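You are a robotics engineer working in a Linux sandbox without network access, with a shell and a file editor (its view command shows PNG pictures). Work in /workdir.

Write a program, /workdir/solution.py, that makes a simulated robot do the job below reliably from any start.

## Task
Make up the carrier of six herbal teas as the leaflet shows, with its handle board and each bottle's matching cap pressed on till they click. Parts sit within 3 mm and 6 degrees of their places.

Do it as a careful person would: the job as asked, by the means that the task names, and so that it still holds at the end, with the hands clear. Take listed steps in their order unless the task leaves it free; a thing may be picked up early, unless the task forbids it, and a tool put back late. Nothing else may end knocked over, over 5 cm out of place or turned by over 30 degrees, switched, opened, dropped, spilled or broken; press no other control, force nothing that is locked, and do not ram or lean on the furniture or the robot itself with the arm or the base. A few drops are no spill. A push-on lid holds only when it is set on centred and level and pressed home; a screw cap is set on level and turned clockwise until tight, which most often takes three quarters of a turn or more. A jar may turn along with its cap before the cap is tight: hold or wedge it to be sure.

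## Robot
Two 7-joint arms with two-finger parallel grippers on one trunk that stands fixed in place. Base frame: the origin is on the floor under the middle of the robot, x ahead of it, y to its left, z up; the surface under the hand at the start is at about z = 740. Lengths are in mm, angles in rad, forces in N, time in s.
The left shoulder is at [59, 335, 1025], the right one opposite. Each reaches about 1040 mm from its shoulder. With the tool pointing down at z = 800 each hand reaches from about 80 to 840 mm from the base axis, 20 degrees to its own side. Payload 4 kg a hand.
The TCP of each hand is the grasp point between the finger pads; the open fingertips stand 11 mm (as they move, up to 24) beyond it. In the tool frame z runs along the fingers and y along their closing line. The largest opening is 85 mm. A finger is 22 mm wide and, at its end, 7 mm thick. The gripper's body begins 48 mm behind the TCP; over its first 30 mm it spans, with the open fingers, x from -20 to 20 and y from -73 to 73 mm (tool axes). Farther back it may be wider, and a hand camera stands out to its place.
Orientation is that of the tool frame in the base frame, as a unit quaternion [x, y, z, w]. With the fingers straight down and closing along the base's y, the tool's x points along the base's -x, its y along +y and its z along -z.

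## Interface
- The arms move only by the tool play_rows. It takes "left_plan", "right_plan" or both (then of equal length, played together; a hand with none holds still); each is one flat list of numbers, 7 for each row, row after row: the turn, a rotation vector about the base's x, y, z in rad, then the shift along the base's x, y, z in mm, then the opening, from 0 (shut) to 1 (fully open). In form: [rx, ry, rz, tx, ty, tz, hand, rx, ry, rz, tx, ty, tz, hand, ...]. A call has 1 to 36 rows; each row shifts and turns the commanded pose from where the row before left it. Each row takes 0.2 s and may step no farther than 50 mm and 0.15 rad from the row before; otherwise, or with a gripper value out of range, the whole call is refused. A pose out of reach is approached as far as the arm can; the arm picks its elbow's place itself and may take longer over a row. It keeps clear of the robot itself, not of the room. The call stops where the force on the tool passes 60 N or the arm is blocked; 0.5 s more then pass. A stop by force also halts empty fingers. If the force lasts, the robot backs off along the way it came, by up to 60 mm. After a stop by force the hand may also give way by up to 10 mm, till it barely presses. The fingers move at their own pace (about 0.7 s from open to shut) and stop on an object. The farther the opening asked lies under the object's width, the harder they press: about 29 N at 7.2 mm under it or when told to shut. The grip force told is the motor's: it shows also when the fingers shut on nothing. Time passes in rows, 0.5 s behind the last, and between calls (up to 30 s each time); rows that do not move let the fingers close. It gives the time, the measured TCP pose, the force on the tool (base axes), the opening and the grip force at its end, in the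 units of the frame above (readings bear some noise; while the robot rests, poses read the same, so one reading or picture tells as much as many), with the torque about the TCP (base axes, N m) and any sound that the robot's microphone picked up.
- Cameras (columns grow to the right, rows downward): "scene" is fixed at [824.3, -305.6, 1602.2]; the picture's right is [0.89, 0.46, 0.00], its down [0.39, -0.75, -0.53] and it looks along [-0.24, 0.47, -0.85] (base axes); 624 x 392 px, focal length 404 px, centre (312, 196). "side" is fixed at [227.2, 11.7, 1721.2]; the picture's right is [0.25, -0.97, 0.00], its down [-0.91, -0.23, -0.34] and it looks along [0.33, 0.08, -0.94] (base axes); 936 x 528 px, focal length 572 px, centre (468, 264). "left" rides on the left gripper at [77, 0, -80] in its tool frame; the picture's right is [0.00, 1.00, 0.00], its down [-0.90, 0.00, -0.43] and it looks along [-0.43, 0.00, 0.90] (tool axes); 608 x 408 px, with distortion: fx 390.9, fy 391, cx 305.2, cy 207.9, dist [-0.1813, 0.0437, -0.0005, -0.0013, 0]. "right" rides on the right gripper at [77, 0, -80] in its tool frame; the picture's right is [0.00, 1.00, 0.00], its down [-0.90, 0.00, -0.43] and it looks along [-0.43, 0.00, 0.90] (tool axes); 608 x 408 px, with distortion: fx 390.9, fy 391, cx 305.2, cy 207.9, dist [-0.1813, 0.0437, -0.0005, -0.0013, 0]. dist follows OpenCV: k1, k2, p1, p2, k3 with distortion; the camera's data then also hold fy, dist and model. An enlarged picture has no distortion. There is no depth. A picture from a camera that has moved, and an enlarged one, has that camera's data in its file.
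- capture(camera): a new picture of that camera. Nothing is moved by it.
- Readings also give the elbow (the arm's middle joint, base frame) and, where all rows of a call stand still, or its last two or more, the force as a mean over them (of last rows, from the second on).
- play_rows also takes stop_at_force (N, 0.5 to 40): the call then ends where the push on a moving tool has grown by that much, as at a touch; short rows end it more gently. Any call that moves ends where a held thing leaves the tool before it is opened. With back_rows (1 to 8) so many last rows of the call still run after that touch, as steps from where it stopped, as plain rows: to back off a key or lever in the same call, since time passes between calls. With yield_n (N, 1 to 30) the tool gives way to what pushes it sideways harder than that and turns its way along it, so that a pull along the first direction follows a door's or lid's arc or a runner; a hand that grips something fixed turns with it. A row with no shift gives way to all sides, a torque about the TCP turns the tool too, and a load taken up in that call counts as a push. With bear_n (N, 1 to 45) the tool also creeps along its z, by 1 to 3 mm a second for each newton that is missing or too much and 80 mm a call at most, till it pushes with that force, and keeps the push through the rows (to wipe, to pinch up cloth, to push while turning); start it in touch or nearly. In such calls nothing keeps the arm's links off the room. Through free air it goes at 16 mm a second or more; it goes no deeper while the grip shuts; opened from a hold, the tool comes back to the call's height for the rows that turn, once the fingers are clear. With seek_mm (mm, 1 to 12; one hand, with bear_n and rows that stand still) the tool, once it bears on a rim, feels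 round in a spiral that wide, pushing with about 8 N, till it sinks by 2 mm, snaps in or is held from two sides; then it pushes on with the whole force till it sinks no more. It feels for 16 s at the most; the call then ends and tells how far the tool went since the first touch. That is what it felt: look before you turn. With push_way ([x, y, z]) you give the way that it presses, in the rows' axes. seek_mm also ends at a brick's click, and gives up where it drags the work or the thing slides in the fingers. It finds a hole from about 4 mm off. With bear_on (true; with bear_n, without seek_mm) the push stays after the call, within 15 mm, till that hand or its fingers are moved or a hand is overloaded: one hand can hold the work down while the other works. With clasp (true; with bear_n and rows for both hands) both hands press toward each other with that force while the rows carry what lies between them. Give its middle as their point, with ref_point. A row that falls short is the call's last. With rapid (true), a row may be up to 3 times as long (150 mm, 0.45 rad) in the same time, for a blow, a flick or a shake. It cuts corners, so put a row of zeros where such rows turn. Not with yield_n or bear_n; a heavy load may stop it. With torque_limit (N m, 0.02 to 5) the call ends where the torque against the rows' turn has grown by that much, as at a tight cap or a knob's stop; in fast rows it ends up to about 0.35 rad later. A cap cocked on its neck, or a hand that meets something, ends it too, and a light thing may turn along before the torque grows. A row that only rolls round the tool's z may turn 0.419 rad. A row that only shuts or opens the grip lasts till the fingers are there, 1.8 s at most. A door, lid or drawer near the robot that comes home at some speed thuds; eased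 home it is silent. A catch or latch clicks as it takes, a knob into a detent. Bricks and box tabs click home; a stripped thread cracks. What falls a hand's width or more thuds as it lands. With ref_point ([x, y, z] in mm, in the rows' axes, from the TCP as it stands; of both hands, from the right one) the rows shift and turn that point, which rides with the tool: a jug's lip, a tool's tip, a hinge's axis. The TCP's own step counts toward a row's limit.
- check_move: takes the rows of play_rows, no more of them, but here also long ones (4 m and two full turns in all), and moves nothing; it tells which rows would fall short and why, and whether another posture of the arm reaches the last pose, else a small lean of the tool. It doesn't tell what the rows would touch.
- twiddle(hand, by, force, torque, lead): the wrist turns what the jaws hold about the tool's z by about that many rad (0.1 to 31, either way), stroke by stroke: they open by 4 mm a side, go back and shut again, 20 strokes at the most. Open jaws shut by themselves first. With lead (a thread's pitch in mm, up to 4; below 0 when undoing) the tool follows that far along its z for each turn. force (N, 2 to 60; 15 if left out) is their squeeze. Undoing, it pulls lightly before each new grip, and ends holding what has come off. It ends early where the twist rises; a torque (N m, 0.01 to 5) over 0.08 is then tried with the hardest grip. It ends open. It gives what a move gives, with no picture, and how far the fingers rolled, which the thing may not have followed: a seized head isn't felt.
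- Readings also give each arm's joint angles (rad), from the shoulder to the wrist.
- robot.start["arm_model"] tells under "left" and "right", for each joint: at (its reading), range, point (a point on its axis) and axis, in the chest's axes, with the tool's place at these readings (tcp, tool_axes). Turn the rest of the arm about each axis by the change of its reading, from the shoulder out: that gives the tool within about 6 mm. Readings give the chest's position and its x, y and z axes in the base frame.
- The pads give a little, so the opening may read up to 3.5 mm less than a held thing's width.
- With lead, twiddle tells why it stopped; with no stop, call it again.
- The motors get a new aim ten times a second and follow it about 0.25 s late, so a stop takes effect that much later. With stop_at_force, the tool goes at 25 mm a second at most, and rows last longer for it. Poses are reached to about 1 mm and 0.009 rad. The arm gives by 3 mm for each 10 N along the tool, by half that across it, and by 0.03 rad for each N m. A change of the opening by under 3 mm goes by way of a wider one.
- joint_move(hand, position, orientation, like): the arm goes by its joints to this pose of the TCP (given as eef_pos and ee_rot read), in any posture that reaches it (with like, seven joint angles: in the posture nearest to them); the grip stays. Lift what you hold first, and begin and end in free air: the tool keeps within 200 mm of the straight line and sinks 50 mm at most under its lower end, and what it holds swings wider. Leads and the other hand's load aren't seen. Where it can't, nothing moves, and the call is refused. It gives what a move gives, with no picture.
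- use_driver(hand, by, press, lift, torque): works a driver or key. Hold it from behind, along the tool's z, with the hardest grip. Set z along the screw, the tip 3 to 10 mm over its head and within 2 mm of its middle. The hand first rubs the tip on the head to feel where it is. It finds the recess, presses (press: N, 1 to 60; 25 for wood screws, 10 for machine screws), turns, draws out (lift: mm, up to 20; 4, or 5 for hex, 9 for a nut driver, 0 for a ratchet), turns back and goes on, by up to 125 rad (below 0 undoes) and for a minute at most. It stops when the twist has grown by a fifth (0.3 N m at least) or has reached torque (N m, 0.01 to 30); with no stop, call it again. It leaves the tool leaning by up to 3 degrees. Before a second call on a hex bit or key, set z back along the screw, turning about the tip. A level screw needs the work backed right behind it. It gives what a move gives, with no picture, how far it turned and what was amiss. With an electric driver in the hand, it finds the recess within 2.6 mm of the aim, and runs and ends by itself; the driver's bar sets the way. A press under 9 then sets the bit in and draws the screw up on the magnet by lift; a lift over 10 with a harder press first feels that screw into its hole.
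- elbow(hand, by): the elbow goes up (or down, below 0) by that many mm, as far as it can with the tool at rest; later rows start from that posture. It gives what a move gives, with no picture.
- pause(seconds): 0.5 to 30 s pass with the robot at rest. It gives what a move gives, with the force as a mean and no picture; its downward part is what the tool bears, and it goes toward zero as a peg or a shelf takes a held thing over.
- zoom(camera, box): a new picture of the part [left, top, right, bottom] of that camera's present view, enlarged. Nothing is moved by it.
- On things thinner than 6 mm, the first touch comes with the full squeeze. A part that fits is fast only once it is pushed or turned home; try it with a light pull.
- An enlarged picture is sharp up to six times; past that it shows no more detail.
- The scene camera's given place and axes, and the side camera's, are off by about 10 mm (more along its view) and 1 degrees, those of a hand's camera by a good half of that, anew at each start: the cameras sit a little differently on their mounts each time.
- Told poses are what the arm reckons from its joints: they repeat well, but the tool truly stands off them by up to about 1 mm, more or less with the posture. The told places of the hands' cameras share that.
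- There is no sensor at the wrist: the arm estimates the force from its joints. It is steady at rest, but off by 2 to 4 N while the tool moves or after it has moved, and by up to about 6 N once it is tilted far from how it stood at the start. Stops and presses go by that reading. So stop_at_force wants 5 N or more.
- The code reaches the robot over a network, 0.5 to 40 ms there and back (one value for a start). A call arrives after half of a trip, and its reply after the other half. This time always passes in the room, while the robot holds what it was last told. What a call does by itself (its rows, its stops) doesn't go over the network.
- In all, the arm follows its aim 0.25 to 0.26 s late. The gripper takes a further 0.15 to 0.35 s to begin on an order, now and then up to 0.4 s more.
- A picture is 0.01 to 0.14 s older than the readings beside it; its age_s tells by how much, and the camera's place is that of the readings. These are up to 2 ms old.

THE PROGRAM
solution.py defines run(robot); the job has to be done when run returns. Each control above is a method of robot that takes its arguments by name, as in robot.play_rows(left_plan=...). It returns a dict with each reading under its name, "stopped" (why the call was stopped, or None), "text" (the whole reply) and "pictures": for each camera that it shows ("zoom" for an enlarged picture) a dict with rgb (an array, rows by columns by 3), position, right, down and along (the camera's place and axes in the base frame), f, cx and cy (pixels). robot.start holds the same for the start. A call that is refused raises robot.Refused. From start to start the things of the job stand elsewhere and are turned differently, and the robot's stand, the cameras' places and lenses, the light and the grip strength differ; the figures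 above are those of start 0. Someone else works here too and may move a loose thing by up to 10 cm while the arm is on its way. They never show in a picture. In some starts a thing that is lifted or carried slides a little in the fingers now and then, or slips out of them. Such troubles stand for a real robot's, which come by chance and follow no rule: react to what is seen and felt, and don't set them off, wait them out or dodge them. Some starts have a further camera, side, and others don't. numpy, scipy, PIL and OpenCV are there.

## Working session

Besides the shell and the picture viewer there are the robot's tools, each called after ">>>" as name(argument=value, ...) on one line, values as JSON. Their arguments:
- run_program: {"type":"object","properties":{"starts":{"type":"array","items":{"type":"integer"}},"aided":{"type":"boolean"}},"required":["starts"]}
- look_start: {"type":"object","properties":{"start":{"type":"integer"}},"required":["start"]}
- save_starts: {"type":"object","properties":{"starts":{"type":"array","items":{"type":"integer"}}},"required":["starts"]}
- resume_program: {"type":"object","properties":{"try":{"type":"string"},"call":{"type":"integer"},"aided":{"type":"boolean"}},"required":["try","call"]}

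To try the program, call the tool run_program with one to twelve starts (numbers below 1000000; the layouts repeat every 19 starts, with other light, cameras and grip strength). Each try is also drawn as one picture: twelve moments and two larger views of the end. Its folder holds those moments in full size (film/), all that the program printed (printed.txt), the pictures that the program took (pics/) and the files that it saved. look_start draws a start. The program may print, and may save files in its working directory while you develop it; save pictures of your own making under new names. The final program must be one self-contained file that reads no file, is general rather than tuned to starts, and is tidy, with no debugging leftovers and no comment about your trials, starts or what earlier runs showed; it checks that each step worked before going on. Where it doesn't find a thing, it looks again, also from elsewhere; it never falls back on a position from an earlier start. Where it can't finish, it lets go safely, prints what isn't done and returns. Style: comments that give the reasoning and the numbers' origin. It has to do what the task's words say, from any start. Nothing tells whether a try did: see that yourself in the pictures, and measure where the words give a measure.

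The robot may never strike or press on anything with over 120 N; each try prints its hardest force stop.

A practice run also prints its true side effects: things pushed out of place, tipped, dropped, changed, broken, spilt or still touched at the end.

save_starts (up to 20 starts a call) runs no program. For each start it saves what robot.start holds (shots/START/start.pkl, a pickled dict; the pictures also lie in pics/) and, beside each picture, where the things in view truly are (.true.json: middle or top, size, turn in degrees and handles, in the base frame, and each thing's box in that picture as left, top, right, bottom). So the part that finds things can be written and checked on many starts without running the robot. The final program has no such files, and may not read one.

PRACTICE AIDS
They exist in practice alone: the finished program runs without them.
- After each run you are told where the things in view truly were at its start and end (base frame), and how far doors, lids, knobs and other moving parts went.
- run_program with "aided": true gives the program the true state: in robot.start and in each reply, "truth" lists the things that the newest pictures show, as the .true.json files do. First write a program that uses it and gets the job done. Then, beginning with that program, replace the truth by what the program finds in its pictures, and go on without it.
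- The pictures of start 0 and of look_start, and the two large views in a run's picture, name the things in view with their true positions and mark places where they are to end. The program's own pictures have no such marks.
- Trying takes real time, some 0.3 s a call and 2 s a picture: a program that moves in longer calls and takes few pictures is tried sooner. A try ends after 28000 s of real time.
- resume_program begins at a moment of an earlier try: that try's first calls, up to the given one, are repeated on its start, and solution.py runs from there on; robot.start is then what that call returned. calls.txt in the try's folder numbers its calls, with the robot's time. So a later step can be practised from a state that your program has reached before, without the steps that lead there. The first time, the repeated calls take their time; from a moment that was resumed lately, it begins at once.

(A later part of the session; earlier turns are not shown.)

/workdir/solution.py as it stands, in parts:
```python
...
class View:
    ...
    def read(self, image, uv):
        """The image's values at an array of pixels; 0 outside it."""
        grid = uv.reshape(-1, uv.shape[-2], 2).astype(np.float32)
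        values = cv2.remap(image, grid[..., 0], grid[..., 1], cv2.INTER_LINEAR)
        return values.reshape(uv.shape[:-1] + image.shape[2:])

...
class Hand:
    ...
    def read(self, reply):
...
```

```bash
cd /workdir && ls dev dev/src && wc -l dev/src/* && python dev/build.py drop && python -c "import ast;ast.parse(open('solution.py').read())" && cat dev/drop.py && cat dev/build.py
```

```text
dev:
aided1.py
bias.py
build.py
cal_off.py
cal_off2.py
cal_true.pkl
calls.py
collect1.py
data.py
dig.py
drop.py
ed.py
events.py
ft.py
lib.py
load.py
mont.py
off.py
pics.py
recorder.py
rect.py
replay.py
res.py
rings.py
src
src_010
t_b.py
t_b2.py
t_det.py
t_dim.py
t_fall.py
t_h.py
t_h2.py
t_h3.py
t_hol.py
t_plan.py
t_rev.py
t_spot.py
tr.py
x_base.py

dev/src:
00_head.py
20_vision.py
30_hand.py
40_things.py
45_fallen.py
50_bench.py
60_rescue.py
70_job.py
  102 dev/src/00_head.py
  204 dev/src/20_vision.py
  239 dev/src/30_hand.py
  202 dev/src/40_things.py
  208 dev/src/45_fallen.py
  212 dev/src/50_bench.py
  302 dev/src/60_rescue.py
  318 dev/src/70_job.py
 1787 total
1864 lines


# ---- development only: lets some things fall on their way
_play, _take, _init = Hand.play, Job.take, Job.__init__
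_D = {'armed': None, 'todo': set(), 'rng': None}


def _init2(self, robot):
    _init(self, robot)
    _D['rng'] = rng = np.random.default_rng(int(abs(robot.start['pictures']['scene']['position'][0]) * 1000))
    _D['todo'] = {int(rng.choice(c)) for c in _CHOICES}
    dbg('TODO', _D['todo'])


def _take2(self, hand, kind, colour, goal):
    _take(self, hand, kind, colour, goal)
    n = 2 if kind == 'handle' else len(self.placed)
    if n in _D['todo']:
        _D['todo'].discard(n)
        _D['armed'] = hand, int(_D['rng'].integers(3, {"divider": 11, "handle": 34}.get(kind, 24)))


def _play2(self, steps, **options):
    if not (_D['armed'] and _D['armed'][0] is self and self.load):
        return _play(self, steps, **options)
    k = _D['armed'][1]
    if options:
        _D['armed'] = None
    elif k >= len(steps) - 1 or k > 28:
        _D['armed'] = self, max(1, k - len(steps))
    if not _D['armed'] or _D['armed'][1] != k or k >= len(steps) - 1:
        return _play(self, steps, **options)
    _D['armed'] = None
    steps = steps[:k + 3] + [(np.zeros(3), np.zeros(3))] * 4
    w = (self.width + 4) / WIDE
    plan = [float(v) for i, (t, s) in enumerate(steps) for v in (*t, *s, w if k - 2 <= i < len(steps) - 2 else 0)]
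    self.read(self.robot.play_rows(**{self.side + '_plan': plan}))
    dbg('DROP', self.load, k, len(steps), self.pose[0])
    self.aim, self.moves, load, self.load = self.pose, 1, self.load, None
    raise Setback(f'the {load} has slipped out', self.pose[0])


Hand.play, Job.take, Job.__init__ = _play2, _take2, _init2
_CHOICES = [(0, 1, 2), (0, 1, 2), range(3, 9), range(9, 15), range(9, 15)]
import glob,sys,re
src=''.join(open(f).read() for f in sorted(glob.glob('/workdir/dev/src/*.py')))
if 'final' in sys.argv:
    src=''.join(l for l in src.splitlines(True) if not l.strip().startswith('dbg('))
else:
    for a in sys.argv[1:]: src+=open('/workdir/dev/%s.py'%a).read()
    src+=open('/workdir/dev/recorder.py').read()
compile(src,'solution.py','exec')
open('/workdir/solution.py','w').write(src);print(len(src.splitlines()),'lines')
```

```bash
cd /workdir && cat dev/src/00_head.py dev/src/20_vision.py
```

```text
"""Makes up the carrier of six herbal teas in the leaflet's order: two dividers,
the handle board, the yellow, red and green bottles, then their caps.

Everything is found with the hands' cameras, each first trued against its own
fingers. A part is looked at again just before it is gripped, and the carrier
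just before a part goes in. Parts are lowered by touch and checked by eye.
Lengths are in mm; yaw and tilt in degrees. A pose is (place, axes as columns).
"""
import collections
import copy
import functools

import cv2
import numpy as np
from scipy.spatial import cKDTree
from scipy.spatial.transform import Rotation as Rot

UP = np.array([0.0, 0.0, 1.0])
TABLE = 740.0   # height of the worktop
WALL = 494.0    # y of the wall at the robot's left


class Setback(Exception):
    """A step did not go as meant; the job looks again and tries anew.
    If a part is lost, place is where to look for it first."""

    def __init__(self, what, place=None):
        super().__init__(what)
        self.place = place


# ---------------------------------------------------------------- poses

def spin(yaw):
    return Rot.from_euler('z', yaw, degrees=True).as_matrix()


def tool(yaw, tilt):
    """Tool axes: fingers down, camera on the far side, turned by yaw about the
    vertical, the wrist leaning back by tilt about the closing line."""
    return spin(yaw) @ Rot.from_euler('xy', [180, -tilt], degrees=True).as_matrix()


def turn(vector):
    return Rot.from_rotvec(vector).as_matrix()


def rotvec(axes):
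    return Rot.from_matrix(axes).as_rotvec()


def heading(vector):
    return np.degrees(np.arctan2(vector[1], vector[0]))


def place(pose, points):
    return pose[0] + np.asarray(points, float) @ pose[1].T


def join(outer, inner):
    return place(outer, inner[0]), outer[1] @ inner[1]


def undo(pose):
    return -pose[0] @ pose[1], pose[1].T


def at(x, y, z, yaw=0.0):
    return np.array([x, y, z], float), spin(yaw)


def raised(pose, height):
    return pose[0] + height * UP, pose[1]


def apart(one, other):
    return np.linalg.norm((one[0] - other[0])[:2])


def backed(pose, length):
    """A tool's pose drawn back along its fingers."""
    return pose[0] - length * pose[1][:, 2], pose[1]


def along(way, count=9):
    """Poses spread over the straight legs of a way."""
    return [(a[0] + s * (b[0] - a[0]), turn(s * rotvec(b[1] @ a[1].T)) @ a[1])
            for a, b in zip(way, way[1:]) for s in np.linspace(0, 1, count)]


def unit(vector):
    return vector / (np.linalg.norm(vector) + 1e-9)


def angle(one, other):
    return np.arccos(np.clip(unit(one) @ unit(other), -1, 1))


def lattice(*spans):
    """All combinations of (limit, step) ranges; a 0 stands for no move."""
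    axes = [np.arange(-s[0], s[0] + 1e-6, s[1]) if s else [0.0] for s in spans]
    return np.stack(np.meshgrid(*axes), -1).reshape(-1, len(spans))


# ---------------------------------------------------------------- pictures

# Mixes of red, green and blue in which a thing's edges stand out.
GREY, BLUE, WOOD = (1 / 3, 1 / 3, 1 / 3), (0, 0, 1), (1, 0, -1)
TINT = {'yellow': (0.6, 0.4, -1), 'red': (1, -0.5, -0.5), 'green': (-1.4, 1.4, 0)}


def colour_cast(pictures):
    """A camera's colour of grey: most of what it sees is the grey worktop."""
    rgb = np.vstack([p['rgb'][::4, ::4].reshape(-1, 3) for p in pictures]).astype(float)
    rgb = rgb[(rgb.min(1) > 30) & (rgb.max(1) < 240) & (rgb.min(1) > 0.65 * rgb.max(1))]
    return np.median(rgb / rgb.mean(1, keepdims=True), 0)


class View:
    """A picture with its colour cast taken out, and its camera's pose."""

    def __init__(self, picture, cast, pose):
        self.lens = picture
        self.eye, self.axes = pose
        rgb = np.minimum(picture['rgb'] / cast, 255 / cast.max()).astype(np.float32)
        self.rgb = cv2.GaussianBlur(rgb, (0, 0), 0.7)
        self.clear = np.ones(rgb.shape[:2], np.float32)

    def pixels(self, points):
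        d = (points - self.eye) @ self.axes
        x, y = (d[..., k] / np.maximum(d[..., 2], 1.0) for k in (0, 1))
        if 'dist' in self.lens:
            k1, k2, p1, p2, k3 = self.lens['dist']
            r2 = np.minimum(x * x + y * y, 2.0)
            k = 1 + r2 * (k1 + r2 * (k2 + r2 * k3))
            x, y = (x * k + 2 * p1 * x * y + p2 * (r2 + 2 * x * x),
                    y * k + p1 * (r2 + 2 * y * y) + 2 * p2 * x * y)
        f = self.lens['f']
        uv = np.stack([self.lens['cx'] + f * x, self.lens['cy'] + self.lens.get('fy', f) * y], -1)
        return np.clip(uv, -9999, 9999)

    def across(self, points, tangents):
        """Pixels of edge points, and the edges' left in the picture."""
        uv = self.pixels(points)
        along = self.pixels(points + 0.2 * tangents) - uv
        return uv, along[..., ::-1] * [1, -1] / (np.linalg.norm(along, axis=-1, keepdims=True) + 1e-9)

    def scale(self, point):
        return self.lens['f'] / np.linalg.norm(point - self.eye)

    def read(self, image, uv):
        """The image's values at an array of pixels; 0 outside it."""
        grid = uv.reshape(-1, uv.shape[-2], 2).astype(np.float32)
        values = cv2.remap(image, grid[..., 0], grid[..., 1], cv2.INTER_LINEAR)
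        return values.reshape(uv.shape[:-1] + image.shape[2:])

    def sees(self, uv):
        return self.read(self.clear, uv) > 0.999

    def colours(self, points):
        uv = self.pixels(points)
        return self.read(self.rgb, uv)[self.sees(uv)]

    def channel(self, mix):
        """One mix of the colours, or with None all three."""
        return self.rgb if mix is None else self.rgb @ np.array(mix, np.float32)

    def without(self, hulls):
        """The view less what these convex clouds of points cover."""
        view = copy.copy(self)
        view.clear = self.clear.copy()
        for points in hulls:
            if ((points - self.eye) @ self.axes[:, 2]).min() > 5:
                cv2.fillConvexPoly(view.clear, cv2.convexHull(self.pixels(points).round().astype(np.int32)), 0)
        return view


def nearest(views, point, count):
    return sorted(views, key=lambda view: np.linalg.norm(view.eye - point))[:count]


def path(*corners, step=3.0):
    """Edge samples (point, tangent) along a line whose brighter side is on its left."""
    rows = []
    for a, b in zip(np.array(corners[:-1], float), np.array(corners[1:], float)):
        length = np.linalg.norm(b - a)
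        n = max(1, int(length / step))
        rows += [np.r_[a + (b - a) * (k + 0.5) / n, (b - a) / length] for k in range(n)]
    return np.array(rows)


def ring(radius, z, sense=1):
    """A level circle's edge samples; sense 1 if it is brighter inside, -1 if outside."""
    a = np.arange(48) * 2 * np.pi / 48
    return np.c_[radius * np.cos(a), radius * np.sin(a), z + 0 * a,
                 -sense * np.sin(a), sense * np.cos(a), 0 * a]


def fit(views, edges, mix, pose, slack, reach=2.5):
    """Moves a pose till a shape's edges lie on those of the pictures. edges(eye)
    gives those seen from there, slack is how far the pose may be off along and
    about its own axes (mm, rad), reach how far an edge is sought (mm).
    Gives the pose and the share of the edges in view that agree with it."""
    images = [view.channel(mix) for view in views]
    slack, moved = np.array(slack, float), np.zeros(6)
    for span in reach * np.array([1, 1, 0.6, 0.4, 0.25, 0, 0]):
        rows, gaps, weights, agree = [], [], [], []
        for view, image in zip(views, images):
            shape = edges(place(undo(pose), view.eye))
            points = place(pose, shape[:, :3])
            uv, left = view.across(points, shape[:, 3:] @ pose[1].T)
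            scale = view.scale(points.mean(0))
            wide = max(2.0, max(span, 0.6) * scale)
            s = np.arange(-np.ceil(wide) - 1, np.ceil(wide) + 1.1, 0.5)
            line, along = uv[:, None] + left[:, None] * s[:, None], left[:, None, ::-1] * [-1, 1]
            profile = sum(view.read(image, line + k * along) for k in (-1, 0, 1)) / 3
            rise = profile[:, 2:] - profile[:, :-2]
            rise = np.linalg.norm(rise, axis=2) / 1.5 if mix is None else rise
            a, b, c, s = rise[:, :-2], rise[:, 1:-1], rise[:, 2:], s[2:-2]
            # A picture's grain makes steps of up to 1.5 grey levels a pixel.
            peak = np.where((b >= a) & (b > c) & (b > 1.5), b, 0)
            best = np.arange(len(b)), np.argmax(np.sqrt(peak) * np.exp(-0.7 * (s / wide) ** 2), 1)
            gap = s[best[1]] + 0.25 * np.clip((a - c) / np.minimum(a - 2 * b + c, -1e-6), -2, 2)[best]
            seen = view.sees(uv + 2 * left) & view.sees(uv - 2 * left)
            pull = np.stack([((view.pixels(points + 0.1 * axis) - uv) * left).sum(1) / 0.1
                             for axis in pose[1].T], 1)
            rows.append(np.c_[pull, np.cross(shape[:, :3], pull)] / wide)
            gaps.append(gap / wide)
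            weights.append(seen * peak[best] / (peak[best] + 4))
            agree.append(((np.abs(gap) < max(0.8, 0.5 * scale)) & (peak[best] > 0))[seen])
        rows, gaps, weights = np.vstack(rows) * slack, np.hstack(gaps), np.hstack(weights)
        step = np.zeros(6)
        for _ in range(4):
            # Edges further off than a third of the search count less and less.
            w = weights / (0.3 + (gaps - rows @ step) ** 2 / 0.3) ** 2
            step = np.linalg.solve((rows.T * w) @ rows + np.eye(6), (rows.T * w) @ gaps - moved)
        moved += step
        pose = join(pose, ((step * slack)[:3], turn((step * slack)[3:])))
    agree = np.hstack(agree)
    return pose, agree.sum() / max(len(agree), 0.25 * len(shape))


def nudge(view, edges, mix, pose, ways):
    """The best for a shape of a set of moves, each (shift, turn) in the pose's own axes."""
    shape = edges(place(undo(pose), view.eye))
    shape = shape[view.sees(view.pixels(place(pose, shape[:, :3])))]
    if not len(shape):
        return pose
    shape = shape[::1 + len(shape) // 90]
    places, axes = place(pose, ways[:, :3]), pose[1] @ turn(ways[:, 3:])
    points, tangents = (np.einsum('kij,nj->kni', axes, shape[:, k:k + 3]) for k in (0, 3))
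    uv, left = view.across(places[:, None] + points, tangents)
    wide = max(1.5, view.scale(place(pose, shape[:, :3].mean(0))))
    image = cv2.GaussianBlur(view.channel(mix), (0, 0), wide / 2)
    rise = view.read(image, uv + wide * left) - view.read(image, uv - wide * left)
    rise = np.linalg.norm(rise, axis=2) if mix is None else rise
    best = np.argmax((rise / (np.abs(rise) + 10) * view.sees(uv)).sum(1))
    return places[best], axes[best]


def search(views, shape, mix, foot, middle, half, yaws=(0.0,), count=16):
    """Seeks the level edges of a thing whose foot is at that height, within half
    (x, y) of a middle. All pictures are laid on the edges' plane, where only what
    lies in it coincides. Gives (score, pose), best first."""
    step = 1.5
    rim = int(np.linalg.norm(shape[:, :2], axis=1).max() / step) + 2
    x, y = (m + step * np.arange(-int(h / step) - rim, int(h / step) + rim + 1)
            for m, h in zip(middle[:2], np.broadcast_to(half, 2)))
    grid = np.stack([*np.meshgrid(x, y, indexing='ij'), np.full((len(x), len(y)), foot + shape[0, 2])], -1)
    slope, seen = np.zeros((len(x), len(y), 2), np.float32), np.zeros((len(x), len(y)), np.float32)
    for view in views:
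        uv = view.pixels(grid.astype(np.float32))
        rise = np.stack(np.gradient(cv2.GaussianBlur(view.read(view.channel(mix), uv), (0, 0), 0.8)), -1)
        valid = cv2.erode(view.sees(uv).astype(np.uint8), np.ones((5, 5), np.uint8))
        slope += valid[..., None] * rise / (np.linalg.norm(rise, axis=2, keepdims=True) + 2.5)
        seen += valid
    slope /= np.maximum(seen, 1)[..., None]
    best, best_yaw = np.zeros(seen.shape), np.zeros(seen.shape)
    for yaw in yaws:
        points, along = (shape[:, k:k + 3] @ spin(yaw).T for k in (0, 3))
        stamp = np.zeros((2 * rim + 1, 2 * rim + 1, 3), np.float32)
        np.add.at(stamp, tuple((points[:, :2] / step).round().astype(int).T + rim),
                  np.c_[-along[:, 1], along[:, 0], np.ones(len(shape))] / len(shape))
        score = sum(cv2.filter2D(slope[..., k], -1, stamp[..., k]) for k in (0, 1))
        score /= np.maximum(0.7, cv2.filter2D(np.minimum(seen, 1), -1, stamp[..., 2]))
        best_yaw[score > best], best = yaw, np.maximum(best, score)
    best, found = best[rim:-rim, rim:-rim].copy(), []
    while len(found) < count and best.max() > 0.25:
        i, j = np.unravel_index(np.argmax(best), best.shape)
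        found.append((best[i, j], at(x[i + rim], y[j + rim], foot, best_yaw[i + rim, j + rim])))
        cv2.circle(best, (int(j), int(i)), 16, 0, -1)
    return found


def colour_map(rgb):
    """Which of these colours are yellow, red, green, wood and grey. The wood's hue
    is 32 degrees, the caps' are 42, 2 and 140; a gleam pales them but keeps the hue."""
    hsv = cv2.cvtColor(np.asarray(rgb, np.float32)[None], cv2.COLOR_RGB2HSV)[0] if len(rgb) else np.zeros((0, 3))
    hue, sat = (hsv[:, 0] + 90) % 360 - 90, hsv[:, 1]
    return {'yellow': (hue > 34) & (hue < 56) & (sat > 0.35), 'red': (np.abs(hue - 2) < 17) & (sat > 0.3),
            'green': (hue > 95) & (hue < 175) & (sat > 0.13), 'wood': (hue > 19) & (hue < 41) & (sat > 0.15),
            'grey': sat < 0.13}


def shares(rgb):
    return {name: found.sum() / max(1, len(found)) for name, found in colour_map(rgb).items()}
```

```bash
cd /workdir && cat dev/src/30_hand.py dev/src/40_things.py
```

```text
# ---------------------------------------------------------------- the arms

# A hand's camera in its tool frame as it is meant to be mounted: place; right, down, along.
LENS = np.array([77.0, 0.0, -80.0]), np.array([[0, 1, 0], [-0.9026, 0, -0.4305], [-0.4305, 0, 0.9026]]).T
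WIDE = 85.0
# Where each hand rests, out of the other's way.
PARK = {'left': (np.array([480.0, 320, 1030]), tool(0, 5)), 'right': (np.array([480.0, -380, 1030]), tool(0, 15))}


def tip(opening):
    """How far the fingertips stand beyond the TCP: they swing on links 57 mm long."""
    return 10.8 + np.sqrt(57.15 ** 2 - (opening / 2 - 5) ** 2) - 43.04


def pad_edges(eye):
    """Edges of the wide-open black pads (22 x 38 mm) and of their light backing."""
    y, z = 43.0, tip(WIDE)
    one = np.vstack([path((10.7, y + 1.5, z - 5), (10.7, y + 1.5, z - 36), step=1),
                     path((10.7, y + 6.65, z - 36), (10.7, y + 6.65, z - 14), step=1),
                     path((10.7, y + 3, z - 37.76), (10.7, y + 6, z - 37.76), step=0.5),
                     path((-6.5, y, z), (6.5, y, z), step=1),
                     path((-11.4, y, z - 36), (-11.4, y, z - 6), step=1)])
    return np.vstack([one, one * [1, -1, 1, -1, 1, -1]])


def skin(solid, step=12.0):
    """Points on a solid: (middle, half sizes, whether it is round about its z)."""
    middle, half, is_round = solid
    axes = [np.linspace(-1, 1, int(2 * h / step) + 2) for h in half]
    points = np.stack(np.meshgrid(*axes), -1).reshape(-1, 3)
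    points = points[np.abs(points).max(1) > 0.999]
    if is_round:
        flat = points[:, :2]
        flat *= np.abs(flat).max(1, keepdims=True) / (np.linalg.norm(flat, axis=1, keepdims=True) + 1e-9)
    return np.array(middle) + points * half


def finger_hulls(opening):
    """Each pad and each link, with a little to spare, in the tool frame."""
    y, z = opening / 2, tip(opening)
    pad = [(x, b, c) for x in (-12, 12) for b, c in
           ((y - 0.5, z), (y + 8, z), (y + 14, z - 15), (y + 14, z - 40), (y - 0.5, z - 40))]
    link = [(x, b, c) for x in (-15, 16) for b, c in
            ((y + 4, z - 38), (y + 20, z - 32), (y + 32, z - 39), (y / 2 + 58, -48),
             (y / 2 + 58, -62), (y / 2 + 4, -62))]
    return [np.array(hull) * [1, side, 1] for hull in (pad, link) for side in (1, -1)]


@functools.lru_cache(maxsize=32)
def hand_points(opening):
    """Points all over the hand and wrist, in the tool frame."""
    points = [hull[k] + share * (hull[j] - hull[k]) for hull in finger_hulls(opening)
              for k in range(len(hull)) for j in range(k) for share in (0, 0.33, 0.67, 1)]
    body = [((0, 0, -68), (20, 73, 20), False), ((0, 0, -109), (38, 38, 21), True),
            ((-42, 0, -100), (13, 14, 22), False), ((82, 0, -97), (19, 14, 19), False),
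            ((41, 0, -145), (41, 46, 15), False), ((0, 0, -200), (47, 47, 70), True)]
    return np.vstack([np.unique(np.round(np.array(points) / 1.5) * 1.5, axis=0)] + [skin(s, 18) for s in body])


class Hand:
    """One arm with its camera. Rows move the commanded pose, which the robot keeps
    from call to call and follows with a small chance error. So that pose, the aim,
    is kept here too: steering by the readings would add one such error to the next."""

    def __init__(self, robot, side):
        self.robot, self.side = robot, side
        model = robot.start['arm_model'][side]
        joints = np.array(model['point'])
        self.shoulder = joints[1] + robot.start['chest position']
        self.upper, self.fore = np.linalg.norm(joints[3] - joints[1]), np.linalg.norm(joints[5] - joints[3])
        self.length = np.linalg.norm(model['tcp'] - joints[5])
        self.skew = np.zeros(3), np.eye(3)
        self.lens, self.cast = LENS, np.ones(3)
        self.load = self.hold = None        # the thing held, and its pose in the tool frame
        self.first = None                   # that pose when it was gripped, and as it was seen then
        self.source = None                  # the tool's pose then, if the load can't be stood up so
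        self.clicked, self.moves = False, 0
        self.width = 0.0                    # of the load between the pads
        self.rest = PARK[side]
        self.posture = None                 # the joint angles at rest
        self.read(robot.start)
        self.aim, self.ask = self.pose, self.opening

    def read(self, reply):
        side = self.side
        self.told = (np.array(reply[side + '_eef_pos'], float),
                     Rot.from_quat(reply[side + '_ee_rot']).as_matrix())
        self.pose = self.told[0] + self.skew[0], self.skew[1] @ self.told[1]
        self.opening = float(reply[side + '_opening'])
        self.joints, self.elbow = reply[side + '_joint angles'], np.array(reply[side + '_elbow'])
        self.stopped = reply.get('stopped')

    def spare(self, pose):
        """How much reach is left at a pose; the last 10 mm of stretch are too slack to use."""
        return self.upper + self.fore - 10 - np.linalg.norm(backed(pose, self.length)[0] - self.shoulder)

    def strain(self, pose):
        """How near the wrist's joints are to their stops (3.05, 2.04 and 3.05 rad) with the
        elbow up, or the wrist to being straight, where it flips. Past 1 it is too near."""
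        wrist, fingers = backed(pose, self.length)[0] - self.shoulder, pose[1][:, 2]
        far, side = np.linalg.norm(wrist), unit(np.cross(UP, wrist))
        dip = np.arccos(np.clip((far ** 2 + self.fore ** 2 - self.upper ** 2) / (2 * far * self.fore), -1, 1))
        forearm = turn(dip * side) @ wrist
        hinge, bend = np.cross(forearm, fingers), angle(forearm, fingers)
        return max(angle(hinge, side) / 2.3, bend / 1.9, 0.2 / (bend + 0.01), 300 / far,
                   angle(np.cross(fingers, hinge), pose[1][:, 0]) / 2.6)

    def route(self, start, goal):
        """The straight way, or if that strains the wrist, one through an easy pose."""
        def worst(way):
            return max(self.strain(pose) for pose in along(way))

        if worst([start, goal]) < max(0.9, self.strain(start), self.strain(goal)) + 0.1:
            return [start, goal]
        middle = (start[0] + goal[0]) / 2
        return min(([start, self.within_reach((middle, tool(yaw, tilt))), goal]
                    for yaw in range(-90, 91, 45) for tilt in (0, 20)), key=worst)

    def within_reach(self, pose):
        """The pose, its wrist leaning toward the shoulder as far as it must to get there."""
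        for _ in range(25):
            if self.spare(pose) >= 0:
                break
            axis = np.cross(pose[1][:, 2], pose[0] - self.shoulder)
            pose = pose[0], turn(0.02 * axis / np.linalg.norm(axis)) @ pose[1]
        return pose

    def play(self, steps, **options):
        """Plays (turn, shift) rows; True if they all ran."""
        for k in range(0, len(steps), 36):
            part = steps[k:k + 36]
            plan = [float(v) for twist, shift in part for v in (*twist, *shift, min(1.0, self.ask / WIDE))]
            reply = self.robot.play_rows(**{self.side + '_plan': plan}, **options)
            self.read(reply)
            self.clicked |= any(line.startswith('heard') and ('snap' in line or 'click' in line)
                                for line in reply['text'].splitlines())
            if self.load and (self.opening < self.width - 3.9 or 'left the tool' in (self.stopped or '')):
                self.aim, self.moves, load, self.load = self.pose, 1, self.load, None
                raise Setback(f'the {load} has slipped out', self.pose[0])
            if self.stopped:
                # After a touch the aim stays on the rows' line, else it is the reading.
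                way = sum(shift for _, shift in part)
                if 'line' in self.stopped and np.any(way) and not any(np.any(twist) for twist, _ in part):
                    self.aim = self.aim[0] + way * ((self.pose[0] - self.aim[0]) @ way) / (way @ way), self.aim[1]
                else:
                    self.aim, self.moves = self.pose, 1
                return False
            for twist, shift in part:
                self.aim = self.aim[0] + shift, turn(twist) @ self.aim[1]
        return True

    def go(self, *poses, opening=None, pace=45.0):
        """Goes through free air by straight legs, eased at their ends, at pace mm a row."""
        self.ask = self.ask if opening is None else opening
        steps = []
        for start, goal in zip((self.aim,) + poses, poses):
            shift, twist = goal[0] - start[0], rotvec(goal[1] @ start[1].T)
            rows = max(np.linalg.norm(shift) / pace, np.linalg.norm(twist) / (pace * 0.003))
            share = np.ones(int(np.ceil(rows + 1.0)) if rows > 0.4 else 1)
            share[[0, -1]] = 0.5
            steps += [(twist * s, shift * s) for s in share / share.sum()]
        if not self.play(steps):
            raise Setback('a move was stopped: ' + self.stopped)
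        off, askew = self.pose[0] - self.aim[0], rotvec(self.pose[1] @ self.aim[1].T)
        if np.linalg.norm(off) > 4.0 or np.linalg.norm(askew) > 0.04:
            self.aim, self.moves = self.pose, 1
            raise Setback('the arm fell short')
        # The aim began as one reading: a running mean of the later ones trues it.
        self.moves += 1
        share = max(0.15, 1.0 / (self.moves + 1))
        self.aim = self.aim[0] + share * off, turn(share * askew) @ self.aim[1]

    def lift_elbow(self):
        """Over many moves the elbow drifts sideways, the left one toward the wall."""
        side = np.cross(UP, backed(self.pose, self.length)[0] - self.shoulder)
        if abs((self.elbow - self.shoulder) @ side) > 45 * np.linalg.norm(side):
            before = self.elbow
            self.read(self.robot.elbow(hand=self.side, by=150))
            dbg('elbow', before, self.elbow, self.joints, self.pose[0] - self.aim[0])

    def feel(self, force, *legs, way=-UP):
        """Moves by legs of (mm, mm a row) until a touch; True if it touched."""
        steps = []
        for length, pace in legs:
            n = int(np.ceil(length / pace))
            steps += [(np.zeros(3), way * length / n) for _ in range(n)]
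        return not self.play(steps, stop_at_force=force)

    def grip(self, opening):
        self.ask = opening
        self.play([(np.zeros(3), np.zeros(3))] * 2)

    def let_go(self, opening):
        """Opens in two goes: the loose pads keep a part upright while it settles."""
        self.load = None
        self.grip(self.width + 3)
        self.grip(opening)

    def picture(self):
        return self.robot.capture(camera=self.side)['pictures'][self.side]

    def calibrate(self, pictures):
        """The camera sits up to 2 cm and a degree off its mount. The open fingers,
        which it always sees, show where it is. True if they were made out."""
        self.cast = colour_cast(pictures)
        views = [View(picture, self.cast, LENS) for picture in pictures]
        ways = lattice((18, 1.5), (18, 1.5), (27, 3), 0, 0, 0)
        fits = [fit(views, pad_edges, GREY, nudge(view, pad_edges, GREY, at(0, 0, 0), ways),
                    (5, 5, 5, 0.02, 0.02, 0.02), 3) for view in views[-2:]]
        pose, agree = max(fits, key=lambda found: found[1])
        self.lens = join(undo(pose), LENS)
        dbg('calib', self.side, agree, self.lens[0] - LENS[0], self.cast)
        return agree > 0.7

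    def view(self, picture):
        """A picture as a view from the trued camera, less the fingers."""
        told = np.array(picture['position']), np.column_stack([picture[k] for k in ('right', 'down', 'along')])
        pose = join((told[0], Rot.from_matrix(told[1]).as_matrix()), undo(LENS))
        view = View(picture, self.cast, join(pose, self.lens))
        view.tool = pose
        return view.without([place(pose, hull) for hull in finger_hulls(self.opening)])

    def look(self):
        """A new view. The camera's told place and the tool's differ by a millimetre
        or so with the posture; the aim is kept in the camera's reckoning."""
        view = self.view(self.picture())
        self.aim = self.aim[0] + view.tool[0] - self.pose[0], view.tool[1] @ self.pose[1].T @ self.aim[1]
        self.skew = view.tool[0] - self.told[0], view.tool[1] @ self.told[1].T
        self.pose = view.tool
        return view

    def carrying(self, pose):
        """The tool's pose that brings the load to a pose."""
        return join(pose, undo(self.hold))

    def load_points(self):
        return place(self.hold, self.load.points()) if self.load else np.zeros((0, 3))


# ---------------------------------------------------------------- the parts
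# Each has its origin in the middle of its foot and its z up; a board's x runs along it.
# The carrier's x points away from the robot and its y to the left. Sizes are measured.

FLOOR = 8.0     # the carrier's floor
HEIGHT = {'carrier': 62.0, 'divider': 66.0, 'handle': 170.0, 'bottle': 124.0, 'cap': 14.5}
WIDTH = {'divider': 5.0, 'handle': 5.0, 'bottle': 31.0, 'cap': 38.0}     # between the pads
SOLIDS = {
    'carrier': [((61.5 * x, 91.5 * y, 31), (4 if x else 65.5, 4 if y else 95.5, 31), False)
                for x, y in ((1, 0), (-1, 0), (0, 1), (0, -1))] + [((0, 0, 4), (60, 90, 4), False)],
    'rack': [((0, 0, -2), (56, 57, 2), False), ((50, 0, 7), (6, 57, 7), False), ((-50, 0, 7), (6, 57, 7), False)],
    'divider': [((0, 0, 33), (56.5, 2.5, 33), False)],
    'handle': [((0, 0, 41), (86.5, 2.5, 41), False), ((0, 0, 104), (76, 2.5, 22), False),
               ((47.5, 0, 148), (7.5, 2.5, 22), False), ((-47.5, 0, 148), (7.5, 2.5, 22), False),
               ((0, 0, 160.5), (40, 2.5, 9.5), False)],
    'bottle': [((0, 0, 48), (25.5, 25.5, 48), True), ((0, 0, 110), (18, 18, 14), True)],
    'cap': [((0, 0, 7.25), (19, 19, 7.25), True)]}
# One half of a board's outline (x, z), from the foot up to the middle of the top.
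OUTLINE = {
    'divider': [(56.5, 0), (56.5, 66), (5.5, 66), (3.25, 61), (3.25, 33)],
    'handle': [(86.5, 0), (86.5, 68), (55, 126), (55, 155), (53, 162.5), (47.5, 168), (40, 170), (0, 170)]}
RIM = np.vstack([path(*[(x * a, y * b, 62) for a, b in ((1, -1), (1, 1), (-1, 1), (-1, -1), (1, -1))][::sense])
                 for x, y, sense in ((65.5, 95.5, 1), (57.5, 87.5, -1))])
MOUTH, TEA_LINE = ring(13.07, 124, -1), ring(18.5, 101.5)     # inside the lip; the white neck's foot
CAP_TOP = ring(18.95, 14.5)


def board_edges(kind, eye):
    """The edges of a board's narrow faces, which are lit from above, as far as they face the eye."""
    rows = []
    for side in (1, -1):
        corners = np.array([(side * x, 0, z) for x, z in OUTLINE[kind]], float)
        facing = [side * np.cross(b - a, eye - a)[1] > 0.15 * np.linalg.norm(b - a) * np.linalg.norm(eye - a)
                  and b[0] * side < a[0] * side and b[2] >= a[2] for a, b in zip(corners, corners[1:])]
        y = np.array([0, 2.5 * side, 0])
        for k in np.nonzero(facing)[0]:
            a, b = corners[k], corners[k + 1]
            rows += [path(a + y, b + y), path(b - y, a - y)]
            if not facing[k - 1]:
                rows.append(path(a - 0.7 * y, a + 0.7 * y, step=0.5))
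            if b[0] and not facing[k + 1]:
                rows.append(path(b + 0.7 * y, b - 0.7 * y, step=0.5))
    rows = np.vstack(rows or [path((-9, 2.5, 0), (9, 2.5, 0))])
    # The handle's head hides some of its shoulders.
    past = rows[:, 0] + (eye[0] - rows[:, 0]) * (160 - rows[:, 2]) / max(1.0, eye[2] - 100)
    return rows[(kind != 'handle') | (np.abs(rows[:, 2] - 97) > 30) | (np.abs(past) > 55)]


def bottle_edges(eye):
    """The mouth, and the neck's foot where the collar (radius 17.8, 10 mm higher) doesn't hide it."""
    past = TEA_LINE[:, :2] + (eye[:2] - TEA_LINE[:, :2]) * 10 / max(20.0, eye[2] - 101.5)
    return np.vstack([MOUTH, TEA_LINE[np.linalg.norm(past, axis=1) > 18.4]])


def cap_outline(eye):
    """A cap against what is behind it: the foot on the eye's side, the top on the other."""
    near = CAP_TOP[:, :2] @ eye[:2] > 18.95 ** 2
    return CAP_TOP - np.outer(near, [0, 0, 14.5, 0, 0, 0])


class Thing:
    def __init__(self, kind, pose, colour=None):
        self.kind, self.pose, self.colour = kind, pose, colour
        self.mix = TINT.get(colour) if kind == 'cap' else BLUE if kind == 'bottle' else WOOD
        self.seat = None        # its pose in the carrier, once it is in

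    def __str__(self):
        return ' '.join(filter(None, (self.colour, self.kind)))

    def edges(self, eye):
        if self.kind in OUTLINE:
            return board_edges(self.kind, eye)
        return bottle_edges(eye) if self.kind == 'bottle' else RIM if self.kind == 'carrier' else CAP_TOP

    def middle(self):
        return place(self.pose, (0, 0, HEIGHT.get(self.kind, 0) / 2))

    def points(self):
        return np.vstack([skin(solid) for solid in SOLIDS[self.kind]])

    def hulls(self, above=-np.inf):
        """Its solids as clouds of points, as far as they stand above a height."""
        clouds = [place(self.pose, skin(solid)) for solid in SOLIDS[self.kind]]
        return [np.maximum(c, [-np.inf, -np.inf, above]) for c in clouds if c[:, 2].max() > above + 3]

    def gaps(self, points):
        """The distances of points from it; below 0 inside."""
        local, least = place(undo(self.pose), points), np.inf
        for middle, half, is_round in SOLIDS[self.kind]:
            d = np.abs(local - middle)
            if is_round:
                d[..., 0], d[..., 1] = np.hypot(d[..., 0], d[..., 1]), 0
            d -= half
            least = np.minimum(least, np.linalg.norm(np.maximum(d, 0), axis=-1) + np.minimum(d.max(-1), 0))
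        return least

    def fitted(self, views, ways=None, rise=1.5):
        """Its pose in the views, standing level, and how well that agrees. It is
        also tried after the best of the ways, as the nearest view has it."""
        slack = 3, 3, rise, 0, 0, 0.0 if self.kind in ('bottle', 'cap') else 0.03
        starts = [self.pose]
        if ways is not None:
            starts.insert(0, nudge(nearest(views, self.pose[0], 1)[0], self.edges, self.mix, self.pose, ways))
        return max((fit(views, self.edges, self.mix, pose, slack) for pose in starts), key=lambda found: found[1])

    def tint(self, views):
        """The shares of colours on a board's face, a cap's top, or a bottle's shoulder and label's borders."""
        found = []
        for view in views:
            eye = place(undo(self.pose), view.eye)
            if self.kind in OUTLINE:
                rows = outline(self.kind)
                points = rows[:, :3] + 5 * np.cross(rows[:, 3:], (0, 1, 0))
            elif self.kind == 'cap':
                points = np.vstack([ring(r, 14.5)[:, :3] for r in (3, 7, 11, 15)])
            else:
                points = np.vstack([ring(r, z)[:, :3] for r, z in ((21, 98), (22.5, 95), (25.3, 73.5), (25.3, 22.5))])
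                # The shoulder slopes; the label is only clear from 20 degrees off the vertical.
                points = points[points[:, :2] @ eye[:2] / 25 - 25 > np.where(points[:, 2] > 90, -10, 0.35 * eye[2] - 25)]
            if len(points):
                found.append(view.colours(place(self.pose, points)))
        return shares(np.vstack(found) if found else [])


def tea(tint):
    """A bottle's colour. The green ones' tea is nearly black: only their labels have it."""
    return max(TINT, key=lambda colour: tint[colour] + (0.25 if colour == 'green' else 0))


def hollow(views, pose):
    """Whether what is taken for a cap's top is its open end. Seen at a slant, the inner
    wall then shows on the far side, under half as bright as the rest; a top is even."""
    rim, ratios = ring(1, 0)[:, :3], []
    for view in views:
        eye = place(undo(pose), view.eye) - (0, 0, 14.5)
        slant, far = np.hypot(*eye[:2]) / max(eye[2], 1e-3), rim[rim @ unit(eye * (1, 1, 0)) < -0.8]
        if 0.25 < slant < 1.1:
            wall, floor = (view.colours(place(pose, far * r + (0, 0, 14.5))) for r in (16 - 5 * slant, -9))
            if len(wall) == len(floor) == len(far):
                ratios.append(np.median(wall.sum(1)) / (np.median(floor.sum(1)) + 1))
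    return bool(ratios) and np.median(ratios) < 0.66


def find_carrier(views, hidden, before):
    """The carrier anywhere in reach, or where it was before, less what the parts in it hide."""
    found = [(None, 0.55)]
    starts = [(views, pose) for _, pose in search(views, RIM, WOOD, TABLE, (620, 120), (230, 250),
                                                  np.arange(-60, 61, 1.5), 2)]
    for seen, pose in starts + ([([view.without(hidden) for view in views], before.pose)] if before else []):
        found.append(Thing('carrier', pose).fitted(seen))
        dbg('carrier?', found[-1][0][0], found[-1][1])
    pose = max(found, key=lambda f: f[1])[0]
    return pose and Thing('carrier', pose)


def find_boards(views, kind, before):
    """Boards that stand where one stood before, or in the rack, whose plate is 4 mm thick."""
    top = board_edges(kind, 999 * UP)
    starts = search(views, top[top[:, 2] == HEIGHT[kind]], WOOD, TABLE + 4, (720, -80), 150, np.arange(-45, 46, 2.0), 4)
    fits = [Thing(kind, pose).fitted(views, lattice((9, 1), 0, 0, 0, 0, 0))
            for pose in before + [pose for score, pose in starts if score > 0.5]]
    found = []
    for pose, agree in sorted(fits, key=lambda f: -f[1]):
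        dbg(kind + '?', pose[0], agree) if agree > 0.4 else 0
        if agree > 0.52 and all(np.linalg.norm(board.pose[0] - pose[0]) > 30 for board in found):
            found.append(Thing(kind, pose))
    return found


def find_bottles(views, middle, half, sure=0.55):
    found = []
    for score, pose in search(views, MOUTH, BLUE, TABLE, middle, half, count=int(np.max(half) / 12) + 1):
        bottle = Thing('bottle', pose)
        bottle.pose, agree = bottle.fitted(views)
        tint = bottle.tint(views)
        dbg('bottle?', bottle.pose[0], '%.2f %.2f' % (score, agree), {k: round(float(v), 2) for k, v in tint.items()}) if 0.42 < agree < 0.7 else 0
        if agree > sure and tint['grey'] < 0.85:
            bottle.colour = tea(tint)
            found.append((agree, bottle))
    return [bottle for _, bottle in sorted(found, key=lambda f: -f[0])]


def find_caps(views, colour, middle, half):
    """Discs of the cap's size that are evenly of its colour and lie on the grey worktop:
    the leaflet's printed caps have brown round them, another job's plug has slots."""
    found = []
    for score, pose in search(views, CAP_TOP, TINT[colour], TABLE, middle, half, count=8):
        cap = Thing('cap', pose, colour)
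        near = sorted((v for v in views if v.sees(v.pixels(place(pose, CAP_TOP[:, :3]))).mean() > 0.7),
                      key=lambda v: -Thing('cap', pose, colour).tint([v])[colour])[:2]
        if not near:
            continue
        cap.pose, agree = cap.fitted(near)
        top = near[0].colours(place(cap.pose, np.vstack([ring(r, 14.5)[:, :3] for r in (3, 6, 9, 12)]))).sum(1)
        even = np.percentile(top, 3) / np.median(top)
        around = shares(near[0].colours(place(cap.pose, ring(28, 7)[:, :3])))['grey']
        dbg(colour, 'cap?', cap.pose[0], '%.2f %.2f tint %.2f even %.2f around %.2f' % (score, agree, cap.tint(near[:1])[colour], even, around)) if agree > 0.45 and cap.tint(near[:1])[colour] > 0.3 and (agree < 0.7 or even < 0.88 or around < 0.5 or cap.tint(near[:1])[colour] < 0.9) else 0
        if agree > 0.6 and cap.tint(near[:1])[colour] > 0.8 and even > 0.76 and around > 0.35 and not hollow(views, cap.pose):
            found.append(cap)
    return found
```

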